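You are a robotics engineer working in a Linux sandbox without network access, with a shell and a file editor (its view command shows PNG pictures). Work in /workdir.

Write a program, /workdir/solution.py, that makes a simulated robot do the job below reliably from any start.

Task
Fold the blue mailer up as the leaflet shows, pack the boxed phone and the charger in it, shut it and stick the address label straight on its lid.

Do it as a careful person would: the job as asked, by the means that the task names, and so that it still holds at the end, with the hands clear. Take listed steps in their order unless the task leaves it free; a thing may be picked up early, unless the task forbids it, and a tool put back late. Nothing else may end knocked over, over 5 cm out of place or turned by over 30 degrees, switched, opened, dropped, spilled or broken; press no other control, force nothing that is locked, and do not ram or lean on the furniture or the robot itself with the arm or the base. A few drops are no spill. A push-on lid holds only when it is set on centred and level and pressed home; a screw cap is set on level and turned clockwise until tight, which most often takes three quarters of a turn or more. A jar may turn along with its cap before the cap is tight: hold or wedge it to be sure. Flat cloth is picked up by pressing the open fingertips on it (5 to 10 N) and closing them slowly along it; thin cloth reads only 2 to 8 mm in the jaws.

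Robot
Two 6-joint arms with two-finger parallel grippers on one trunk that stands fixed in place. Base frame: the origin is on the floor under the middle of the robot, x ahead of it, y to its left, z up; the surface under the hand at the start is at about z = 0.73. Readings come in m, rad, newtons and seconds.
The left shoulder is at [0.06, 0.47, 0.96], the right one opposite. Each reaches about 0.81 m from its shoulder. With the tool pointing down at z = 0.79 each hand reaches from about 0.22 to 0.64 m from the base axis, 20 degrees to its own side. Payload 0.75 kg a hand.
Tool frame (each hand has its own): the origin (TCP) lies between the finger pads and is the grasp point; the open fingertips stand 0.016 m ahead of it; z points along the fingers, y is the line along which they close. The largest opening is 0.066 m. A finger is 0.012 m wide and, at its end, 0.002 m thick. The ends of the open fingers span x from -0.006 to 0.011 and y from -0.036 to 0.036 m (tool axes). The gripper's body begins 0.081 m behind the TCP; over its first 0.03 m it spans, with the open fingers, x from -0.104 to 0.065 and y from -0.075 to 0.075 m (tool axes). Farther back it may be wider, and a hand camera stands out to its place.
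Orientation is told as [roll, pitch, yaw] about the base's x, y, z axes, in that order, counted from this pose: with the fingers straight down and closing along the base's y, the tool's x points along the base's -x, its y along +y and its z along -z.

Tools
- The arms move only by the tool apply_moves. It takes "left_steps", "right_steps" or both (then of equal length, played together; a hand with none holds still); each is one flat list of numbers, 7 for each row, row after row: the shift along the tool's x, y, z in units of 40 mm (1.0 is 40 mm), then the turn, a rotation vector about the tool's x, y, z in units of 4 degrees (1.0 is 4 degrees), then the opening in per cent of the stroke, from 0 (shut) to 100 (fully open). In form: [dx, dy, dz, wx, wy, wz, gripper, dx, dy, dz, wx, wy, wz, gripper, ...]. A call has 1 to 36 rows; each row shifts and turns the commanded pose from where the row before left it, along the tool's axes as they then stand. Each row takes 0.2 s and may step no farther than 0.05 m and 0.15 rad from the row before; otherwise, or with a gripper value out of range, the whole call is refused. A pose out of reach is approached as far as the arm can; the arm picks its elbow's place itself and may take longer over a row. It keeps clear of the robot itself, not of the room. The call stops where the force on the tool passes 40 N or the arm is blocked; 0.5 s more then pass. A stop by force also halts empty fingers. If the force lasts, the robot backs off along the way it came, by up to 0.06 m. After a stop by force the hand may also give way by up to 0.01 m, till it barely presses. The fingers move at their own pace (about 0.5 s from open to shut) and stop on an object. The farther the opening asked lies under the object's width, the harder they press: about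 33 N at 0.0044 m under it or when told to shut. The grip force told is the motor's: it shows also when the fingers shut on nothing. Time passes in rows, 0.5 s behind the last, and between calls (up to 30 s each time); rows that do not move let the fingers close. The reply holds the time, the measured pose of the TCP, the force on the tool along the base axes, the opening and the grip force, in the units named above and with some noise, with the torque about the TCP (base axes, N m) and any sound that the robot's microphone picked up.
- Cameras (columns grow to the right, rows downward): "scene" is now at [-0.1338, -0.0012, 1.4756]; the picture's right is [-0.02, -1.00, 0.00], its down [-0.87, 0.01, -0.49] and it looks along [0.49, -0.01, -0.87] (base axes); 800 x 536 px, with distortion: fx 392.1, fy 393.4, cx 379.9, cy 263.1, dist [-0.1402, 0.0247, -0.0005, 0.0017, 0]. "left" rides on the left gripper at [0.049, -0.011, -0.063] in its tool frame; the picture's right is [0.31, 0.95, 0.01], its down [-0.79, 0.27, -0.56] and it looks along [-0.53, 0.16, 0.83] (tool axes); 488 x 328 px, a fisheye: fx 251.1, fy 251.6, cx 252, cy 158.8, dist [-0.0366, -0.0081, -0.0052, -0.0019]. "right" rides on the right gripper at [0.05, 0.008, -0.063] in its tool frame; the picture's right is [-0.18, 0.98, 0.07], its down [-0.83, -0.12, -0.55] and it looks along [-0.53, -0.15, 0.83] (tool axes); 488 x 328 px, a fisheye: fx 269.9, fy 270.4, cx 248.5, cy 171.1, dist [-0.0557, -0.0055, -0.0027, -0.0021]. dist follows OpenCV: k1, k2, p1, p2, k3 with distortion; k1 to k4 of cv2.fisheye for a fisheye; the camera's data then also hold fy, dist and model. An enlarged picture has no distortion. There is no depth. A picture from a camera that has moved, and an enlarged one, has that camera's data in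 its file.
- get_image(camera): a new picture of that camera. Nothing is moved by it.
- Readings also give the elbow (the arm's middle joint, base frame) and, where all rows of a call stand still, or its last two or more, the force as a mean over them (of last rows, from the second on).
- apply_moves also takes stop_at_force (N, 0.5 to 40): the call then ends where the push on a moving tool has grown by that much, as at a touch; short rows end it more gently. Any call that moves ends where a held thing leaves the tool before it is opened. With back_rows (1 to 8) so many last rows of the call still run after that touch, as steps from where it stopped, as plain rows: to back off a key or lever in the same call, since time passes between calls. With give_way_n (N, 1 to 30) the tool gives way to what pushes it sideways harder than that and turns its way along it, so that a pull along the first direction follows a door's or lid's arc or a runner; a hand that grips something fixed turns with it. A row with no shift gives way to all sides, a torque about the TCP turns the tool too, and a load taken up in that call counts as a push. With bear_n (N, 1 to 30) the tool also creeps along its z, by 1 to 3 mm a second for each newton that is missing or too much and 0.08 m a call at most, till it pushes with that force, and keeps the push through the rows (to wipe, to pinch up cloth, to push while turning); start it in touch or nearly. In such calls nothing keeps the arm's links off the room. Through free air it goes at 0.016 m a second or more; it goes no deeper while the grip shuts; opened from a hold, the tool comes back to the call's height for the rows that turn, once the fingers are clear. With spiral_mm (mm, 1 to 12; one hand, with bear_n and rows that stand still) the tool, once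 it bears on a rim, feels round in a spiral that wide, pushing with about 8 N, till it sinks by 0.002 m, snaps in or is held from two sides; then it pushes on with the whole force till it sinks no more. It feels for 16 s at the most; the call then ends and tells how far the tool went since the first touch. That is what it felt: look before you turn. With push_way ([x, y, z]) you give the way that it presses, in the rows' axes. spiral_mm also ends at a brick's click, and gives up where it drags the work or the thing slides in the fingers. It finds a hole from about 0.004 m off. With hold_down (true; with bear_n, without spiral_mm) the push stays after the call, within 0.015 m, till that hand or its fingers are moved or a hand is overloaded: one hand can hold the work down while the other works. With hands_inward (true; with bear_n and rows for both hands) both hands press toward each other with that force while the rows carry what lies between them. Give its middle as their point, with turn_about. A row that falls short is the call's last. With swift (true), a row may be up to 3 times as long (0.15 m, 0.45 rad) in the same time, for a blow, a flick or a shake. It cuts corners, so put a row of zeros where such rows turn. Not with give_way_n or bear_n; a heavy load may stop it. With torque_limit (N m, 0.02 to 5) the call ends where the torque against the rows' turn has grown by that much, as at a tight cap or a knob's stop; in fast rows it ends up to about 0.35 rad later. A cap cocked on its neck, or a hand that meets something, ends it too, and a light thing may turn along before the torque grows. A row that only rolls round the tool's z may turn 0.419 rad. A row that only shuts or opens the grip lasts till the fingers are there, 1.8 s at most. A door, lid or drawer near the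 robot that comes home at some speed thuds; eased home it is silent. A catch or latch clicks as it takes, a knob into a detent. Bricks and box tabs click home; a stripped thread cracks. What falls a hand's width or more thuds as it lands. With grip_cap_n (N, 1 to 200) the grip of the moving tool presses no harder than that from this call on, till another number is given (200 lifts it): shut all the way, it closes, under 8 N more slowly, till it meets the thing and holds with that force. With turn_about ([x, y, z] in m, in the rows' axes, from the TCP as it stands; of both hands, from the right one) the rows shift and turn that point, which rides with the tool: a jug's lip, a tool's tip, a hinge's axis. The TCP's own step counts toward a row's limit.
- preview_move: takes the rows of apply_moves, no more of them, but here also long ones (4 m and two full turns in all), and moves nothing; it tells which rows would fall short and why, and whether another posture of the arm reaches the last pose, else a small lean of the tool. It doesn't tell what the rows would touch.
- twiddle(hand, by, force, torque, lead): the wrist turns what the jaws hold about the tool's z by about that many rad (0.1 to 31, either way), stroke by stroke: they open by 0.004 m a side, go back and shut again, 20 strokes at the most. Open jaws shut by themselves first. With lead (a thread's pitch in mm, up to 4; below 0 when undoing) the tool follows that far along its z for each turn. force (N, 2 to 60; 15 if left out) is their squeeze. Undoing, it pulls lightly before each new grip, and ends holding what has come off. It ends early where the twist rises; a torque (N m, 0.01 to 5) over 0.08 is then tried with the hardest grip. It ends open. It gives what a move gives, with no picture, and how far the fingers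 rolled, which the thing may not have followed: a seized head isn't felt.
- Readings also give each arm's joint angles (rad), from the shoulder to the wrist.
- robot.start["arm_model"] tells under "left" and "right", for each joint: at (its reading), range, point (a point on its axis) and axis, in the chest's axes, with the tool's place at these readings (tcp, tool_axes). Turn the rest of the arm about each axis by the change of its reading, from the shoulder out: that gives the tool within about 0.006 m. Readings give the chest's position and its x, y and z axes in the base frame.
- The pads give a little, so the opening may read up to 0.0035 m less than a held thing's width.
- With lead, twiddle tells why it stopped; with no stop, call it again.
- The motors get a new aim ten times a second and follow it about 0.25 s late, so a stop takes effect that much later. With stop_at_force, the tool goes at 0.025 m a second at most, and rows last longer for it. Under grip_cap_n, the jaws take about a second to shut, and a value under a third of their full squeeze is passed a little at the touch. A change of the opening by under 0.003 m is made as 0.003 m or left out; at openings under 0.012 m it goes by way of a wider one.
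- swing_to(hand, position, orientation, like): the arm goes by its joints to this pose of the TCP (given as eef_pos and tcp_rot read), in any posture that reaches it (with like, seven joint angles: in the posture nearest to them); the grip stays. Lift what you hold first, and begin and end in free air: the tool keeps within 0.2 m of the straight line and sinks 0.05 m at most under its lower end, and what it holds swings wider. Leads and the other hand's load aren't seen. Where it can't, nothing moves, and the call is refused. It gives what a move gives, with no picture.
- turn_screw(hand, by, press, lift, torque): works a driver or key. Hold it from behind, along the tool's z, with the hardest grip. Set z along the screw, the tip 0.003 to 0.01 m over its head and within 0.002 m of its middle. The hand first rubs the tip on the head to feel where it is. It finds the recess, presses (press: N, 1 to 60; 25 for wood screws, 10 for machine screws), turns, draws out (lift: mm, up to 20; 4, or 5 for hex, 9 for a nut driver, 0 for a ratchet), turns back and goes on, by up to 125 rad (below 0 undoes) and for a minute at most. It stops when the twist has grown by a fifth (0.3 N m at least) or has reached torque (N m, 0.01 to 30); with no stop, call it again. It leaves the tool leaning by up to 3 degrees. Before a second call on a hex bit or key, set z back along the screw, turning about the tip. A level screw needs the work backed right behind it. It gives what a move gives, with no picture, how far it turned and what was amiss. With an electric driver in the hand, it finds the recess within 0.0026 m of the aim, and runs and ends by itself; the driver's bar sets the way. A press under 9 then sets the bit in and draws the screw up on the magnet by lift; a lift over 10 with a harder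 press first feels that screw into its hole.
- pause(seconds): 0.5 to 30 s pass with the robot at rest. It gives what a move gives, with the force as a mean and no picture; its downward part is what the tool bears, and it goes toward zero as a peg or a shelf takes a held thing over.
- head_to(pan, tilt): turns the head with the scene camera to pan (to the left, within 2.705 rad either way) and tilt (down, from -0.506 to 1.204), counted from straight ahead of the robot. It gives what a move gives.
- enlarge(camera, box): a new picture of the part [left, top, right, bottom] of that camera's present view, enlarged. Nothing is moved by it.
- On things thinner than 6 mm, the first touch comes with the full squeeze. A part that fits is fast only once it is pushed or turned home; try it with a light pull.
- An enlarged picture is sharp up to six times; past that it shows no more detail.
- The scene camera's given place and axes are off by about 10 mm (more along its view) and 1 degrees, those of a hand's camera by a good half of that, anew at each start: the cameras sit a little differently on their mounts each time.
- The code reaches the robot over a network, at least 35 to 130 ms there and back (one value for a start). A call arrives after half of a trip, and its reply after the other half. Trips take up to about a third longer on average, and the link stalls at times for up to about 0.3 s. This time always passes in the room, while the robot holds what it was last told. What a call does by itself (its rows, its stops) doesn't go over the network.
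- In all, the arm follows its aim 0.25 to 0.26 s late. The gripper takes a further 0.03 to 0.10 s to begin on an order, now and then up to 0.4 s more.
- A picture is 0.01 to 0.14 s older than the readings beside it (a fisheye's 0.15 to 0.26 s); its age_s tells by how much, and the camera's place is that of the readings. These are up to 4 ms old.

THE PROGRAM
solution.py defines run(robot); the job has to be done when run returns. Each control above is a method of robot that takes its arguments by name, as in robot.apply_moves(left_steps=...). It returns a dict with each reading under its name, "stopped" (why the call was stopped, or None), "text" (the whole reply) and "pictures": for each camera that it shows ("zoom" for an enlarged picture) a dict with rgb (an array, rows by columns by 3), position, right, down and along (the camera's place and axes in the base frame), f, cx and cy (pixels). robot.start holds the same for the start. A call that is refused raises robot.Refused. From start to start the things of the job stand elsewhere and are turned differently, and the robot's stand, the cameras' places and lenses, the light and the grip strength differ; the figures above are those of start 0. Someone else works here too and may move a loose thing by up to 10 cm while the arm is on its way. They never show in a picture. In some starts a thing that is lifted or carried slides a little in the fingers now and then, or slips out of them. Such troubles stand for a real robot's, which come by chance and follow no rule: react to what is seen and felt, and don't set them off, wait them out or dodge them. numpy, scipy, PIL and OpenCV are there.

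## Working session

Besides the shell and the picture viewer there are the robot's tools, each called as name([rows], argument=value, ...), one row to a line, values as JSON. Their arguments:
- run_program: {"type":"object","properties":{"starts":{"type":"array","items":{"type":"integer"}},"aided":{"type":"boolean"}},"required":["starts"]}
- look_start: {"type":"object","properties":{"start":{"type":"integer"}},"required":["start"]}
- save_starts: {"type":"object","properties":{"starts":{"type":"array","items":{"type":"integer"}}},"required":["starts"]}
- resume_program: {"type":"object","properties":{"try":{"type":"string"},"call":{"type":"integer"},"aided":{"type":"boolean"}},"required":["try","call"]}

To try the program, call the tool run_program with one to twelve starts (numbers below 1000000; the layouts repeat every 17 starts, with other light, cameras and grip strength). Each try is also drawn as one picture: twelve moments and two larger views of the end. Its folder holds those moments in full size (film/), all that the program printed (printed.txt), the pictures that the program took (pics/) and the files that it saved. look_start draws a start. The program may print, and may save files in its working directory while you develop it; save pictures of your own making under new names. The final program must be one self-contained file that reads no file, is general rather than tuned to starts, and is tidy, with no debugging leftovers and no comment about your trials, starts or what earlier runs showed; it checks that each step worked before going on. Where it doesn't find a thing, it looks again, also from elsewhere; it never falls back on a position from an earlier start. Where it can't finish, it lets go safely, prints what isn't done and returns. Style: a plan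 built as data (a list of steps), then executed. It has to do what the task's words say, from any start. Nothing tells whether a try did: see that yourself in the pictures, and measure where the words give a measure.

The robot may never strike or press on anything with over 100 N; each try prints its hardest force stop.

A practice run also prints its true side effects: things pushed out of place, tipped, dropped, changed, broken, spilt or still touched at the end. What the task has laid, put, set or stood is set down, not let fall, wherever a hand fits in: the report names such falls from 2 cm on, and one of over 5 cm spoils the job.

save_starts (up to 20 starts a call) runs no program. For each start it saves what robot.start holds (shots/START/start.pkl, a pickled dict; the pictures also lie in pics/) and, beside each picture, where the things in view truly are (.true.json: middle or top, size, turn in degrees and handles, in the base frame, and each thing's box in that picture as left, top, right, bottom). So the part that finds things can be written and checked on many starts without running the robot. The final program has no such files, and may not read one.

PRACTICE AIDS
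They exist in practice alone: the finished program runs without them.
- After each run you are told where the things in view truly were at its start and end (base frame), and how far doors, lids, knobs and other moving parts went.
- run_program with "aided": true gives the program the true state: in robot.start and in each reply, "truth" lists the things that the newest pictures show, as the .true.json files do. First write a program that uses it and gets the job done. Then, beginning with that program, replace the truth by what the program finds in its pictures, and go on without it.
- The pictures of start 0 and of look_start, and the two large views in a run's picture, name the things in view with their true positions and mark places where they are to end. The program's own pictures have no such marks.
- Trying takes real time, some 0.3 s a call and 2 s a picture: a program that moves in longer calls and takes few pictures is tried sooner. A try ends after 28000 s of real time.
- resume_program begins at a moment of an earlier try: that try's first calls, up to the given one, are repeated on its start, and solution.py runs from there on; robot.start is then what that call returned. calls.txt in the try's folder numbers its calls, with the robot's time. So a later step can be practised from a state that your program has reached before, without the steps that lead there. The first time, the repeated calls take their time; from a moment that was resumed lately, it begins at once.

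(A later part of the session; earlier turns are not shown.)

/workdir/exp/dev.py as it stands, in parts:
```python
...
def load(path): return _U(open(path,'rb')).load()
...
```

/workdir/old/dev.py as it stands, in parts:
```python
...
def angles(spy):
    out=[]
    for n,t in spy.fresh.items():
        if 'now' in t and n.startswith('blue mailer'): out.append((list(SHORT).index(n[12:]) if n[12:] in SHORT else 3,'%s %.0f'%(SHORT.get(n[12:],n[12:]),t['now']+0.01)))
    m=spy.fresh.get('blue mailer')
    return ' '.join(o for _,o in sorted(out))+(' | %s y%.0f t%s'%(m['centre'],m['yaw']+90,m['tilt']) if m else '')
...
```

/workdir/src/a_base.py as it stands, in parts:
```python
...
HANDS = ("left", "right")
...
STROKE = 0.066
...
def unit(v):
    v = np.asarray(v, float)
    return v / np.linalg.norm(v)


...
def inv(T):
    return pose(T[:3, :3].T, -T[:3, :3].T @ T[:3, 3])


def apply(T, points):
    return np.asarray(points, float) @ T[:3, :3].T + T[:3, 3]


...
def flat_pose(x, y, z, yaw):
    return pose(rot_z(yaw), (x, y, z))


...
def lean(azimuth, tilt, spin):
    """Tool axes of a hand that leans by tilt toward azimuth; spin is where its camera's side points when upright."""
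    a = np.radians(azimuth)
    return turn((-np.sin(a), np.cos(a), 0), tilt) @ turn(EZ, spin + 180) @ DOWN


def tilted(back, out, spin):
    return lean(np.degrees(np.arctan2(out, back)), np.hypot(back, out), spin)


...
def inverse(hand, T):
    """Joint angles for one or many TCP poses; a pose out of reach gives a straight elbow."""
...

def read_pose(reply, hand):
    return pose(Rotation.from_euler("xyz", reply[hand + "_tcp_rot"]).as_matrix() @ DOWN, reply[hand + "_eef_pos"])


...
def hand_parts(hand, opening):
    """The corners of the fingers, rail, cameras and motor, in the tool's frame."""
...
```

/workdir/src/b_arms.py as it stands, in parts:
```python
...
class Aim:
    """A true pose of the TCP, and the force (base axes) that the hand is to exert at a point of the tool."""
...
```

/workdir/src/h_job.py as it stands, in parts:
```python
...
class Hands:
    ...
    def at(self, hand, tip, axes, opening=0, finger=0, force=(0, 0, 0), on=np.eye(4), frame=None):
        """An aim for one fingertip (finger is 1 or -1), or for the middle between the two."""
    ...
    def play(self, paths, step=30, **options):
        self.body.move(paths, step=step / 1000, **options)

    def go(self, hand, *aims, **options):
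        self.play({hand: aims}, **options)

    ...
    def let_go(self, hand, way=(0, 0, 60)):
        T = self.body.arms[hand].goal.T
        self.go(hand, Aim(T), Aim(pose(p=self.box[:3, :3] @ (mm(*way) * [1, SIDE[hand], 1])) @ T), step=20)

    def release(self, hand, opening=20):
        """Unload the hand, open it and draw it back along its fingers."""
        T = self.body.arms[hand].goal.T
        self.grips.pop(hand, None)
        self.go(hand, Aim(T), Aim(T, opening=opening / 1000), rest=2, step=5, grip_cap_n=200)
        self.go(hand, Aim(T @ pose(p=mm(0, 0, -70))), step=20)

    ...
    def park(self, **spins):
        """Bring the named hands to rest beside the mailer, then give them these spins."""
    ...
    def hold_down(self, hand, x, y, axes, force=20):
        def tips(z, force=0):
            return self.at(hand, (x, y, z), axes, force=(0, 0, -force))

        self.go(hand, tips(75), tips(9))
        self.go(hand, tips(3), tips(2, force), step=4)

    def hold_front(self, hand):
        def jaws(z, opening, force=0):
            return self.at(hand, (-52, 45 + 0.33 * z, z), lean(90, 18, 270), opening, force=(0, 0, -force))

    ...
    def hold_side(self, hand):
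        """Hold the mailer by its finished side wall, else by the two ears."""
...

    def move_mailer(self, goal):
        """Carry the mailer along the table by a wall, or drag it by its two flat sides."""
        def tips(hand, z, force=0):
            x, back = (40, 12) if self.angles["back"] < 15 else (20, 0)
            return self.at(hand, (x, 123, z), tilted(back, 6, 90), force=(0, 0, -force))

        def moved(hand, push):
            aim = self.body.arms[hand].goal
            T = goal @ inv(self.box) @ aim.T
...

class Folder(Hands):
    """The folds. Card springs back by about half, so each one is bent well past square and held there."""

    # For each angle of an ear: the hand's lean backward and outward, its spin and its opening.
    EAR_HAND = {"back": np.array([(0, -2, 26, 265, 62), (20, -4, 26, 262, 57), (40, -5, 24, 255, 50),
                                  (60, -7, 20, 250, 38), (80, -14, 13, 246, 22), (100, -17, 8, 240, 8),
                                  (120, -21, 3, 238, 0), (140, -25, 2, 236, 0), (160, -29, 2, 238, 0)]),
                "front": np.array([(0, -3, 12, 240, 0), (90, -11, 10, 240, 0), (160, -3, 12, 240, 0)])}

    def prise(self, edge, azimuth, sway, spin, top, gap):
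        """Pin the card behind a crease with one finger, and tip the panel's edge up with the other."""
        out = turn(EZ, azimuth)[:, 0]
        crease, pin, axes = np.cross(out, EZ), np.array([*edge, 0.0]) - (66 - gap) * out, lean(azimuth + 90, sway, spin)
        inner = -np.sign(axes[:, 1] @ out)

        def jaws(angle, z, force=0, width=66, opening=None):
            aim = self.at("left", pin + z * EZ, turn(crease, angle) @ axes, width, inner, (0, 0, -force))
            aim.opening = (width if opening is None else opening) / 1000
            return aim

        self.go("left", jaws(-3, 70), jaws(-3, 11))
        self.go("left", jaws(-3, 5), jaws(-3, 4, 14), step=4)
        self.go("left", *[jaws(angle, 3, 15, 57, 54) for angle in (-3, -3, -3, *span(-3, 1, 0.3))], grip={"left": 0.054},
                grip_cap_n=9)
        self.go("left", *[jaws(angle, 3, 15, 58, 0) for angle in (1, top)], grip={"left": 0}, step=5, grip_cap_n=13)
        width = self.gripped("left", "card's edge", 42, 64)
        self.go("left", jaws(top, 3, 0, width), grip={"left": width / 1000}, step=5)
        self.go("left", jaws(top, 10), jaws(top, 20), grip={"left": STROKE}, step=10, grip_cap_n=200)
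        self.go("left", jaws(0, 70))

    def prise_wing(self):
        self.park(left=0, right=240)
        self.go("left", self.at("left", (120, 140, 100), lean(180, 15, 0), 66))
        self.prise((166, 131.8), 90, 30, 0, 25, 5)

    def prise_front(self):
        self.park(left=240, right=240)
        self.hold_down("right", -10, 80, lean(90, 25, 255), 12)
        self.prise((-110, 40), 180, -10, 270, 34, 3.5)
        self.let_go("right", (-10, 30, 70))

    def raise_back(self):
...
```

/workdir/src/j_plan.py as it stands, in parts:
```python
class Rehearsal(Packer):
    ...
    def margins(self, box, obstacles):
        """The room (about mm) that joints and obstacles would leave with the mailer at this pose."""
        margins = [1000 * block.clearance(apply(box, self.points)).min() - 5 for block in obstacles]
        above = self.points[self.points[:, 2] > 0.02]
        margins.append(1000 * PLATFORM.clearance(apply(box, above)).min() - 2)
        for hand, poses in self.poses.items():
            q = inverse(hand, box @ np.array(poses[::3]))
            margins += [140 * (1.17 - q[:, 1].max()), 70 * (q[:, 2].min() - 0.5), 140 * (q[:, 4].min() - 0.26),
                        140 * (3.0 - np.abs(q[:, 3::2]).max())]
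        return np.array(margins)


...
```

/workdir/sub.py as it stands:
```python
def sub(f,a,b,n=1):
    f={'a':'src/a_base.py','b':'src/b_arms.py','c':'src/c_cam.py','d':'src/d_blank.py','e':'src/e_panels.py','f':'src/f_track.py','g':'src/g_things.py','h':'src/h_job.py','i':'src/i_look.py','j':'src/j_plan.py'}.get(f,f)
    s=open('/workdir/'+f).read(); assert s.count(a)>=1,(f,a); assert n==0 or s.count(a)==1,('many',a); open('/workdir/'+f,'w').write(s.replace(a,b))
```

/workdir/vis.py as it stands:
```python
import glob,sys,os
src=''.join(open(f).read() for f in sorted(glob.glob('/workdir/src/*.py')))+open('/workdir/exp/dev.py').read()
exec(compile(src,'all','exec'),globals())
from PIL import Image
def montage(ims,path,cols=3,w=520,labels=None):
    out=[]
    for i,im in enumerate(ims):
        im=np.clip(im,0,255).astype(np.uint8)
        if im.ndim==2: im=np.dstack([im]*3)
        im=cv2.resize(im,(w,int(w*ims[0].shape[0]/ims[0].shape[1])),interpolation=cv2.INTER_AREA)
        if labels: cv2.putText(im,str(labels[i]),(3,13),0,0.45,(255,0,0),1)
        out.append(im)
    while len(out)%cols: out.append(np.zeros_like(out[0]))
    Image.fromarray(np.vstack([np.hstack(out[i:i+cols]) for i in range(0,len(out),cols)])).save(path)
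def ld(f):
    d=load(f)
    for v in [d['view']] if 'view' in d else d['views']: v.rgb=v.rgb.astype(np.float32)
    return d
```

```bash
cd /workdir && ./ed <<'EOF'
sub('a','''def read_pose(reply, hand):''','''def joint_room(hand, poses):
    """About how far (mm) these poses keep from the arm's full stretch, a straight wrist and the joints' ends."""
    q = inverse(hand, np.array(poses))
    return [140 * (1.17 - q[:, 1].max()), 70 * (q[:, 2].min() - 0.5), 140 * (q[:, 4].min() - 0.26),
            140 * (3.0 - np.abs(q[:, 3::2]).max())]


def read_pose(reply, hand):''')
sub('j','''            q = inverse(hand, box @ np.array(poses[::3]))
            margins += [140 * (1.17 - q[:, 1].max()), 70 * (q[:, 2].min() - 0.5), 140 * (q[:, 4].min() - 0.26),
                        140 * (3.0 - np.abs(q[:, 3::2]).max())]
''','''            margins += joint_room(hand, box @ np.array(poses[::3]))
''')
sub('h','''        self.hold_down("right", -10, 80, lean(90, 25, 255), 12)
''','')
sub('h','''        self.let_go("right", (-10, 30, 70))
''','')
sub('h','''        self.go("left", jaws(-3, 70), jaws(-3, 11))
''','''        self.go("left", jaws(-3, 70), jaws(-3, 11), grip={"left": STROKE})
''')
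sub('h','lean(180, 15, 0), 66))','lean(180, 15, 0), 20))')
sub('h','''        self.go("left", jaws(top, 3, 0, width), grip={"left": width / 1000}, step=5)
        self.go("left", jaws(top, 10), jaws(top, 20), grip={"left": STROKE}, step=10, grip_cap_n=200)
''','''        self.go("left", jaws(7, 3, 6, width, 0), step=5)  # A leaning fingertip would jam in the crease.
        self.go("left", jaws(7, 3), jaws(7, 4), jaws(4, 8), jaws(0, 20), grip={"left": STROKE}, step=6, grip_cap_n=200)
''')
s=open('src/h_job.py').read()
a=s.index('    def move_mailer'); b=s.index('class Folder')
s=s[:a]+'''    def carry(self, hands, goal, pull=0):
        """Take the mailer, as these hands hold it, along the table."""
        paths = {}
        for hand in hands:
            aim = self.body.arms[hand].goal
            T = goal @ inv(self.box) @ aim.T
            force = aim.force + pull * unit(T[:3, 3] - aim.T[:3, 3])
            paths[hand] = [Aim(aim.T, force, aim.at), Aim(T, force, aim.at), Aim(T, aim.force, aim.at)]
        self.play(paths, step=8)
        self.box = goal

    def drag(self, goal):
        """Move the blank by pressing on its two flat sides; a hand that is short of reach leans outward."""
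        def tips(hand, out, z, force=0, frame=None):
            x, back = (40, 12) if self.angles["back"] < 15 else (20, 0)
            return self.at(hand, (x, 123, z), tilted(back, out, 90), force=(0, 0, -force), frame=frame)

        def room(hand, out):
            return min(8, *joint_room(hand, [tips(hand, out, z, 0, T).T for T in (self.box, goal) for z in (0, 80)]))

        leans = [(hand, max((6, 14, 22, 30), key=lambda out: room(hand, out))) for hand in HANDS]
        self.park(left=90, right=90)
        self.play({hand: [tips(hand, out, 80), tips(hand, out, 9)] for hand, out in leans})
        self.play({hand: [tips(hand, out, 3), tips(hand, out, 2, 10)] for hand, out in leans}, step=4)
        self.carry(HANDS, goal, 7.5)
        self.play({hand: [tips(hand, out, 3), tips(hand, out, 80)] for hand, out in leans}, step=20)

    def shove(self, goal):
        """Move the mailer between both hands, by the outside of its side walls."""
        def tips(*places):
            return {hand: [self.at(hand, (0, y, z), tilted(0, 38, 120), 40, force=(0, -force, 0)) for y, z, force in places]
                    for hand in HANDS}

        self.park(left=120, right=120)
        self.play(tips((130, 90, 0), (122, 28, 0)), step=20)
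        self.play(tips((102, 28, 0), (102, 28, 5)), step=5)
        self.carry(HANDS, goal)
        self.play(tips((102, 28, 0), (122, 28, 0), (130, 90, 0)), step=10)

    def move_mailer(self, goal):
        if self.angles["flap"] > 45:
            self.shove(goal)
        elif self.angles["right inner"] > 170:
            self.park(left=self.spins["left"])
            self.hold_side("right")
            self.carry(["right"], goal)
        elif self.angles["front"] > 70:
            self.park(right=self.spins["right"])
            self.hold_front("left")
            self.carry(["left"], goal)
            self.release("left", 24)
        else:
            self.drag(goal)


'''+s[b:]
open('src/h_job.py','w').write(s)
EOF
cat > t6.py <<'EOF'
exec(open('/workdir/vis.py').read())
np.set_printoptions(precision=2)
job=load('runs/071_start7/ck_21.pkl')[0]
for box in [(324,83,-46),(350,60,0),(330,0,30),(300,60,-20),(300,0,0),(370,110,15)]:
    job.box=flat_pose(box[0]/1e3,box[1]/1e3,.729,np.radians(box[2]))
    for b,o,sp in [(0,38,90),(0,30,90),(10,34,90)]:
        print(box,b,o,sp,[np.round(joint_room(h,[job.at(h,(0,y,z),tilted(b,o,sp)).T for y,z in ((130,90),(97,28))])) for h in HANDS])
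job.box=np.eye(4)
for o in (30,38,45):
    T=job.at('left',(0,97,28),tilted(0,o,90),50).T
    print(o,[ (n,np.round(apply(T,p).min(0)*1000),np.round(apply(T,p).max(0)*1000)) for n,p in zip('f1 f2 r1 r2 rail cam d405 motor'.split(),hand_parts('left',.05)) if n in('f1','r1','cam','d405')])
EOF
python3 t6.py
```

```text
(324, 83, -46) 0 38 90 [array([ 51.,  64., 130., 105.]), array([ 75.,  95.,  11., 164.])]
(324, 83, -46) 0 30 90 [array([ 58.,  67., 117., 118.]), array([ 75.,  89.,  16., 254.])]
(324, 83, -46) 10 34 90 [array([ 41.,  51., 153., 132.]), array([ 79.,  97., -21., 189.])]
(350, 60, 0) 0 38 90 [array([ 92., 114.,  42., 102.]), array([ 72.,  91.,  29., 162.])]
(350, 60, 0) 0 30 90 [array([ 95., 111.,  31., 155.]), array([ 72.,  86.,  31., 226.])]
(350, 60, 0) 10 34 90 [array([ 85., 104.,  64., 157.]), array([ 64.,  80.,  61., 208.])]
(330, 0, 30) 0 38 90 [array([ 98., 122., -24., -19.]), array([ 56.,  74.,  97., 135.])]
(330, 0, 30) 0 30 90 [array([100., 115., -35., 399.]), array([ 60.,  73.,  90., 158.])]
(330, 0, 30) 10 34 90 [array([ 98., 118.,  -4., 134.]), array([ 44.,  59., 126., 167.])]
(300, 60, -20) 0 38 90 [array([ 84., 105.,  69., 104.]), array([ 89., 111., -24.,  39.])]
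(300, 60, -20) 0 30 90 [array([ 89., 104.,  58., 137.]), array([ 89., 104., -20., 335.])]
(300, 60, -20) 10 34 90 [array([ 76.,  94.,  91., 147.]), array([ 87., 105.,   3., 194.])]
(300, 0, 0) 0 38 90 [array([ 92., 115.,  26., 103.]), array([ 92., 115.,  26., 103.])]
(300, 0, 0) 0 30 90 [array([ 95., 110.,  17., 175.]), array([ 95., 110.,  17., 175.])]
(300, 0, 0) 10 34 90 [array([ 86., 105.,  49., 168.]), array([ 86., 105.,  49., 168.])]
(370, 110, 15) 0 38 90 [array([104., 129.,  30.,  65.]), array([ 39.,  56.,  75., 192.])]
(370, 110, 15) 0 30 90 [array([108., 125.,  13., 131.]), array([ 38.,  50.,  80., 225.])]
(370, 110, 15) 10 34 90 [array([ 99., 120.,  44., 138.]), array([ 23.,  38., 113., 222.])]
30 [('f1', array([25., 92., 25.]), array([ 47., 150.,  95.])), ('r1', array([ 25., 101.,  67.]), array([ 47., 168., 127.])), ('cam', array([-30., 165.,  58.]), array([  0., 207.,  98.])), ('d405', array([-22.,  56., 134.]), array([ 22., 135., 203.]))]
38 [('f1', array([25., 92., 24.]), array([ 47., 154.,  94.])), ('r1', array([ 25., 110.,  59.]), array([ 47., 177., 123.])), ('cam', array([-30., 171.,  44.]), array([  0., 213.,  86.])), ('d405', array([-22.,  76., 130.]), array([ 22., 155., 204.]))]
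45 [('f1', array([25., 93., 24.]), array([ 47., 158.,  92.])), ('r1', array([ 25., 118.,  52.]), array([ 47., 184., 118.])), ('cam', array([-30., 175.,  32.]), array([  0., 217.,  75.])), ('d405', array([-22.,  93., 126.]), array([ 22., 171., 203.]))]
```

```bash
cd /workdir && ls && wc -l src/*.py && cat src/a_base.py src/b_arms.py
```

```text
__pycache__
brief.sh
build.sh
cal2.py
dry.py
dryall.sh
ed
exp
fit1.py
fit2.py
fit3.py
fit4.py
fit5.py
fit6.py
fit7.py
fit8.py
geo0.py
geo1.py
last.sh
lib.py
log.sh
mkout.py
mont.py
old
opt.py
pics
runs
shots
show.sh
solution.py
src
start0
sub.py
t1.py
t2.py
t3.py
t4.py
t5.py
t6.py
th1.py
top.py
tr.sh
tr1.py
tr2.py
vis.py
  206 src/a_base.py
  199 src/b_arms.py
   75 src/c_cam.py
  144 src/d_blank.py
   78 src/e_panels.py
  177 src/f_track.py
   95 src/g_things.py
  640 src/h_job.py
  159 src/i_look.py
  240 src/j_plan.py
 2013 total
"""Fold the blue mailer, pack the boxed phone and the charger in it, shut it and stick the label on its lid.

Poses are 4 x 4 matrices in metres. Places on the mailer are written in millimetres and degrees in its own frame:
the origin is under the middle of its floor, X points to the lid, Y to the left and Z up.
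"""
import copy
import re
from collections import namedtuple
from contextlib import suppress
from itertools import product

import cv2
import numpy as np
from scipy import ndimage
from scipy.optimize import least_squares
from scipy.spatial.transform import Rotation

HANDS = ("left", "right")
SIDE = {"left": 1.0, "right": -1.0}
OTHER = {"left": "right", "right": "left"}
DOWN = np.diag([-1.0, 1.0, -1.0])
EX, EY, EZ = np.eye(3)
TIP = 0.016
STROKE = 0.066


class Trouble(Exception):
    """A step can't go on as planned."""


# Geometry

def mm(*values):
    return np.array(values, float) / 1000


def unit(v):
    v = np.asarray(v, float)
    return v / np.linalg.norm(v)


def wrap(angle):
    return (angle + np.pi) % (2 * np.pi) - np.pi


def rotv(v):
    return cv2.Rodrigues(np.asarray(v, float))[0]


def turn(axis, degrees):
    return rotv(unit(axis) * np.radians(degrees))


def logv(R):
    return Rotation.from_matrix(R).as_rotvec()


def pose(R=np.eye(3), p=(0, 0, 0)):
    T = np.eye(4)
    T[:3, :3], T[:3, 3] = R, p
    return T


def inv(T):
    return pose(T[:3, :3].T, -T[:3, :3].T @ T[:3, 3])


def apply(T, points):
    return np.asarray(points, float) @ T[:3, :3].T + T[:3, 3]


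def twist(x):
    return pose(rotv(x[3:6]), x[:3])


def blend(A, B, s):
    return pose(A[:3, :3] @ rotv(s * logv(A[:3, :3].T @ B[:3, :3])), A[:3, 3] + s * (B[:3, 3] - A[:3, 3]))


def about(axis, angle):
    """The rotation about a unit axis, for one angle (rad) or an array of them."""
    K, angle = np.cross(np.eye(3), axis), np.asarray(angle)[..., None, None]
    return np.eye(3) + np.sin(angle) * K + (1 - np.cos(angle)) * (K @ K)


def rot_y(angle):
    return about(EY, angle)


def rot_z(angle):
    return about(EZ, angle)


def flat_pose(x, y, z, yaw):
    return pose(rot_z(yaw), (x, y, z))


def yaw_of(T):
    return np.arctan2(T[1, 0], T[0, 0])


def lean(azimuth, tilt, spin):
    """Tool axes of a hand that leans by tilt toward azimuth; spin is where its camera's side points when upright."""
    a = np.radians(azimuth)
    return turn((-np.sin(a), np.cos(a), 0), tilt) @ turn(EZ, spin + 180) @ DOWN


def tilted(back, out, spin):
    return lean(np.degrees(np.arctan2(out, back)), np.hypot(back, out), spin)


def attitude(T):
    """The hand's lean, as a level rotation vector, and its spin."""
    axis = np.cross(-EZ, T[:3, 2])
    tilt = axis / (np.linalg.norm(axis) + 1e-12) * np.arccos(np.clip(-T[2, 2], -1, 1))
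    return np.array([*tilt[:2], yaw_of(rotv(-tilt) @ T[:3, :3] @ DOWN)])


def span(start, end, step):
    """Evenly spaced values from start to end, no farther apart than step."""
    return np.linspace(start, end, 2 + int(abs(end - start) / step))


# The arms

UPPER = np.array([0.0596, 0.0, 0.3])
FORE, HAND_LENGTH = 0.3, 0.1997
LIMITS = np.array([[-3.05, 3.05], [-1.81, 1.22], [0.3, 3.1], [-3.05, 3.05], [0.2, 2.19], [-3.05, 3.05]])


def shoulder(hand):
    return np.array([0.06, 0.47 * SIDE[hand], 0.96])


def forward(hand, q):
    """Pose of the TCP, and each joint's point and axis."""
    s = SIDE[hand]
    R1 = rot_z(-s * q[0])
    R2 = R1 @ rot_y(q[1])
    R3 = R2 @ rot_y(q[2])
    R4 = R3 @ rot_z(-s * q[3])
    R5 = R4 @ rot_y(q[4])
    R6 = R5 @ rot_z(-s * q[5])
    base = shoulder(hand)
    elbow = base + R2 @ UPPER
    wrist = elbow + R3[:, 2] * FORE
    points = np.array([base, base, elbow, wrist, wrist, wrist])
    axes = np.array([-s * EZ, R1[:, 1], R1[:, 1], -s * R3[:, 2], R4[:, 1], -s * R5[:, 2]])
    return pose(R6, wrist + R6[:, 2] * HAND_LENGTH), points, axes


def inverse(hand, T):
    """Joint angles for one or many TCP poses; a pose out of reach gives a straight elbow."""
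    s = SIDE[hand]
    x, y, z = np.moveaxis(T[..., :3, 3] - T[..., :3, 2] * HAND_LENGTH - shoulder(hand), -1, 0)
    a, bend = np.linalg.norm(UPPER), np.arctan2(UPPER[0], UPPER[2])
    d = np.clip(np.sqrt(x * x + y * y + z * z), 0.02, a + FORE - 1e-6)
    azimuth = np.arctan2(y, x)
    q1 = np.arctan2(np.hypot(x, y), z) - np.arccos((a * a + d * d - FORE ** 2) / (2 * a * d)) - bend
    q2 = np.pi - np.arccos((a * a + FORE ** 2 - d * d) / (2 * a * FORE)) + bend
    M = rot_y(-q1 - q2) @ rot_z(-azimuth) @ T[..., :3, :3]
    return np.stack([-s * azimuth, q1, q2, -s * np.arctan2(M[..., 1, 2], M[..., 0, 2]),
                     np.arccos(np.clip(M[..., 2, 2], -1, 1)), -s * np.arctan2(M[..., 2, 1], -M[..., 2, 0])], -1)


def joint_room(hand, poses):
    """About how far (mm) these poses keep from the arm's full stretch, a straight wrist and the joints' ends."""
    q = inverse(hand, np.array(poses))
    return [140 * (1.17 - q[:, 1].max()), 70 * (q[:, 2].min() - 0.5), 140 * (q[:, 4].min() - 0.26),
            140 * (3.0 - np.abs(q[:, 3::2]).max())]


def read_pose(reply, hand):
    return pose(Rotation.from_euler("xyz", reply[hand + "_tcp_rot"]).as_matrix() @ DOWN, reply[hand + "_eef_pos"])


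def read_joints(reply, hand):
    return np.delete(reply[hand + "_joint angles"], 2)


def cuboid(xs, ys, zs):
    return mm(*product(xs, ys, zs))


def hand_parts(hand, opening):
    """The corners of the fingers, rail, cameras and motor, in the tool's frame."""
    y = 500 * opening
    finger = np.stack([cuboid((-28, 28), (y, y + 22), (-44,)), cuboid((-4, 8), (y, y + 2), (16,))], 1).reshape(8, 3)
    root = cuboid((-28, 28), (y, y + 22), (-81, -44))
    return np.array([finger, finger * [1, -1, 1], root, root * [1, -1, 1], cuboid((-24, 24), (-75, 75), (-105, -81)),
                     cuboid((38, 70), (-30 * SIDE[hand], 0), (-86, -58)), cuboid((-104, -35), (-22, 22), (-125, -85)),
                     cuboid((-33, 33), (-35, 35), (-220, -81))])


def arm_parts(hand, T, opening):
    """Convex solids that enclose an arm and its hand."""
    joints = forward(hand, inverse(hand, T))[1]
    chain = [joints[0], joints[2], joints[3], apply(T, mm(0, 0, -150))]
    ball = np.vstack([cuboid(*[(-36, 36)] * 3), 0.06 * np.eye(3), -0.06 * np.eye(3)])
    return [*apply(T, hand_parts(hand, opening)), *(np.vstack([a + ball, b + ball]) for a, b in zip(chain, chain[1:]))]


def wireframe(parts, count=9):
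    """Points along the edges of solids that are given by their eight corners."""
    a, b = np.array([(i, i | bit) for i in range(8) for bit in (1, 2, 4) if not i & bit]).T
    return np.linspace(parts[..., a, :], parts[..., b, :], count).reshape(-1, 3)


def gravity_load(hand, q):
    T, points, axes = forward(hand, q)
    load = np.zeros(6)
    for mass, centre, n in ((0.8, 0.4 * points[1] + 0.6 * points[2], 2), (0.9, 0.4 * points[2] + 0.6 * points[3], 3),
                            (0.8, points[3] + 0.08 * T[:3, 2], 6)):
        arm = centre - points[:n]
        load[:n] += 9.81 * mass * (arm[:, 0] * axes[:n, 1] - arm[:, 1] * axes[:n, 0])
    return load


class Aim:
    """A true pose of the TCP, and the force (base axes) that the hand is to exert at a point of the tool."""

    def __init__(self, T, force=(0, 0, 0), at=(0, 0, TIP), opening=None):
        self.T, self.force, self.at, self.opening = T, np.array(force, float), np.array(at, float), opening

    def toward(self, other, s, change):
        mixed = attitude(self.T) + s * change
        R = rotv([*mixed[:2], 0]) @ rot_z(mixed[2]) @ DOWN
        point = (1 - s) * apply(self.T, other.at) + s * apply(other.T, other.at)
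        opening = self.opening if other.opening is None else (1 - s) * self.opening + s * other.opening
        return Aim(pose(R, point - R @ other.at), (1 - s) * self.force + s * other.force, other.at, opening)


def turn_between(hand, A, B):
    """The change of attitude that leads from pose A to pose B within the range of the wrist."""
    change = attitude(B) - attitude(A)
    roll = SIDE[hand] * (inverse(hand, B)[5] - inverse(hand, A)[5])
    change[2] = roll + wrap(change[2] - roll)
    return change


class Arm:
    """What is known of one arm: its command, the errors of its encoders and camera, and its lag."""

    LAG = np.array([[0.7, -3, 0, -1.2], [-1, -9.3, 3.2, -1.4], [-2.2, -5.5, 2.3, -1],
                    [-0.8, -3.5, 6, -1.2], [-1, -5.5, -2, -2], [1, -4, 0, 0]]) / 1000
    LAG_SPREAD = np.array([[1, 1.5, 0.01, 0.01], [3, 4, 0.6, 0.5], [3, 3, 0.8, 0.6],
                           [1.5, 2, 3, 1], [1.5, 2, 3, 1], [1.5, 2, 0.01, 0.01]]) / 1000

    STIFFNESS = np.array([160.0, 190.0, 400.0, 64.0, 128.0, 20.0])

    def __init__(self, hand):
        self.hand = hand
        self.strain = np.zeros(6)
        self.offsets = np.zeros(6)
        self.mount = np.zeros(6)
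        self.way = np.zeros(6)
        self.lag = self.LAG.copy()
        self.lags_seen = []
        self.opening = STROKE
        self.command = self.goal = self.q = None
        self.adrift = True

    def lag_terms(self, q, way):
        load = gravity_load(self.hand, q)
        return np.column_stack([np.ones(6), way, load, way * np.abs(load - 0.8 * self.strain * self.STIFFNESS)])

    def learn_lag(self, reply):
        q = inverse(self.hand, read_pose(reply, self.hand))
        asked = inverse(self.hand, self.command)
        if q[4] < 0.3:
            return
        self.lags_seen.append((self.lag_terms(self.q, self.way), q - asked))
        terms, seen = (np.array(x) for x in zip(*self.lags_seen))
        for j in range(6):
            weight = (np.abs(terms[:, j, 1]) > 0.99) / 0.003
            A = np.vstack([terms[:, j] * weight[:, None], np.diag(1 / self.LAG_SPREAD[j])])
            b = np.concatenate([seen[:, j] * weight, self.LAG[j] / self.LAG_SPREAD[j]])
            self.lag[j] = np.linalg.lstsq(A, b, rcond=None)[0]

    def reaches(self, T):
        q = inverse(self.hand, T) - self.offsets
        return ((LIMITS[:, 0] < q) & (q < LIMITS[:, 1])).all()

    def command_for(self, goal):
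        """Advance to this aim and give the pose that has to be commanded for it."""
        q = inverse(self.hand, goal.T)
        _, points, axes = forward(self.hand, q)
        strain = (np.cross(apply(goal.T, goal.at) - points, goal.force) * axes).sum(1) / self.STIFFNESS
        self.way = np.clip(self.way + (q + strain - self.q - self.strain) / 0.002, -1, 1)
        self.q, self.goal, self.strain = q, goal, strain
        return forward(self.hand, q + strain - self.offsets - (self.lag_terms(q, self.way) * self.lag).sum(1))[0]


class Body:
    """Moves the hands along true poses and takes pictures with true camera poses."""

    def __init__(self, robot):
        self.robot = robot
        self.reply = robot.start
        self.arms = {hand: Arm(hand) for hand in HANDS}
        self.head_error = np.zeros(6)
        self.clicks = 0

    def call(self, name, **arguments):
        try:
            self.reply = getattr(self.robot, name)(**arguments)
        except self.robot.Refused as refusal:
            for hand in HANDS:
                self.resync(hand)
            raise Trouble(str(refusal)) from refusal
        self.clicks += "click" in (self.reply.get("heard") or "")
        return self.reply

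    def joints(self, hand):
        coarse = read_joints(self.reply, hand)
        fine = inverse(hand, read_pose(self.reply, hand))
        return fine if np.abs(fine - coarse).max() < 0.01 else coarse

    def where(self, hand):
        return forward(hand, self.joints(hand) + self.arms[hand].offsets)[0]

    def resync(self, hand):
        """Take up a hand's state after a stop; its command is known only roughly until its next swing."""
        arm = self.arms[hand]
        arm.q, arm.way, arm.strain = self.joints(hand) + arm.offsets, np.zeros(6), np.zeros(6)
        arm.command, arm.adrift = arm.command_for(Aim(self.where(hand))), True

    def swing(self, hand, T):
        arm = self.arms[hand]
        arm.q = self.joints(hand) + arm.offsets
        arm.command, arm.adrift = arm.command_for(Aim(T)), False
        self.call("swing_to", hand=hand, position=arm.command[:3, 3].tolist(), like=np.insert(arm.q, 2, 0).tolist(),
                  orientation=Rotation.from_matrix(arm.command[:3, :3] @ DOWN).as_euler("xyz").tolist())

    def waypoints(self, paths, step, rest):
        """The aims of all moving hands for each row."""
        starts = [Aim(a.goal.T, a.goal.force, opening=a.opening) for a in map(self.arms.get, paths)]
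        for i in range(max(map(len, paths.values())) + rest):
            ends = [path[min(i, len(path) - 1)] for path in paths.values()]
            turns = [turn_between(hand, A.T, B.T) for hand, A, B in zip(paths, starts, ends)]
            n = 1 + int(max(max(np.linalg.norm(apply(B.T, B.at) - apply(A.T, B.at)) / step,
                                np.linalg.norm(change) / min(0.135, 0.03 + 8 * step),
                                np.linalg.norm(B.force - A.force) / 6) for A, B, change in zip(starts, ends, turns)))
            paces = np.array([0.5] + [1] * (n - 1) + [0.5, 0.2] if n > 1 and step > 0.01 else [1] * n)
            for s in np.cumsum(paces) / paces.sum():
                aims = [A.toward(B, s, change) for A, B, change in zip(starts, ends, turns)]
                yield aims
            starts = aims

    def move(self, paths, step=0.03, grip=None, rest=0, carrying=False, **options):
        """Follow the aims of one or both hands."""
        arms = [self.arms[hand] for hand in paths]
        for hand, opening in (grip or {}).items():
            self.arms[hand].opening = opening
        todo = list(self.waypoints(paths, step, rest))
        for aims in todo:
            for hand, aim in zip(paths, aims):
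                if not self.arms[hand].reaches(aim.T):
                    raise Trouble(f"the {hand} hand can't reach {np.round(aim.T[:3, 3], 3)}")
        while todo:
            rows, counts = {arm.hand + "_steps": [] for arm in arms}, []
            for count, aims in enumerate(todo, 1):
                old = [arm.command for arm in arms]
                new = [arm.command_for(aim) for arm, aim in zip(arms, aims)]
                parts = 1 + int(max(max(np.linalg.norm(B[:3, 3] - A[:3, 3]) / 0.049,
                                        np.linalg.norm(logv(A[:3, :3].T @ B[:3, :3])) / 0.149)
                                    for A, B in zip(old, new)))
                for arm, aim, A, B in zip(arms, aims, old, new):
                    arm.opening = np.clip(aim.opening, 0, STROKE)
                    for part in range(1, parts + 1):
                        D = inv(arm.command) @ blend(A, B, part / parts)
                        arm.command = blend(A, B, part / parts)
                        rows[arm.hand + "_steps"] += [*D[:3, 3] / 0.04, *np.degrees(logv(D[:3, :3])) / 4,
                                                      100 * arm.opening / STROKE]
                counts += [count] * parts
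                if len(counts) > 33:
                    break
            stopped = self.call("apply_moves", **rows, **options)["stopped"]
            if stopped:
                for hand in HANDS:
                    self.resync(hand)
                if carrying or "held thing left" not in stopped:
                    raise Trouble(stopped.split(";")[0])
                row = re.search(r"row (\d+)", stopped)
                counts = counts[:int(row[1])] if row else counts
            todo = todo[counts[-1]:]

    def look(self, camera, box=None):
        if box is None:
            view = View(self.robot.get_image(camera=camera)["pictures"][camera])
        else:
            view = View(self.robot.enlarge(camera=camera, box=[int(v) for v in box])["pictures"]["zoom"])
        view.camera, view.told = camera, view.T
        if camera in HANDS:
            view.q, view.told = self.joints(camera), inv(read_pose(self.reply, camera)) @ view.T
        view.T = self.camera_pose(view)
        view.hidden = cover(view, [part for hand in HANDS if camera == "scene"
                                   for part in arm_parts(hand, self.where(hand), self.reply[hand + "_grip_width"])])
        return view

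    def camera_pose(self, view):
        if view.camera == "scene":
            return view.told @ twist(self.head_error)
        arm = self.arms[view.camera]
        return forward(view.camera, view.q + arm.offsets)[0] @ view.told @ twist(arm.mount)
```

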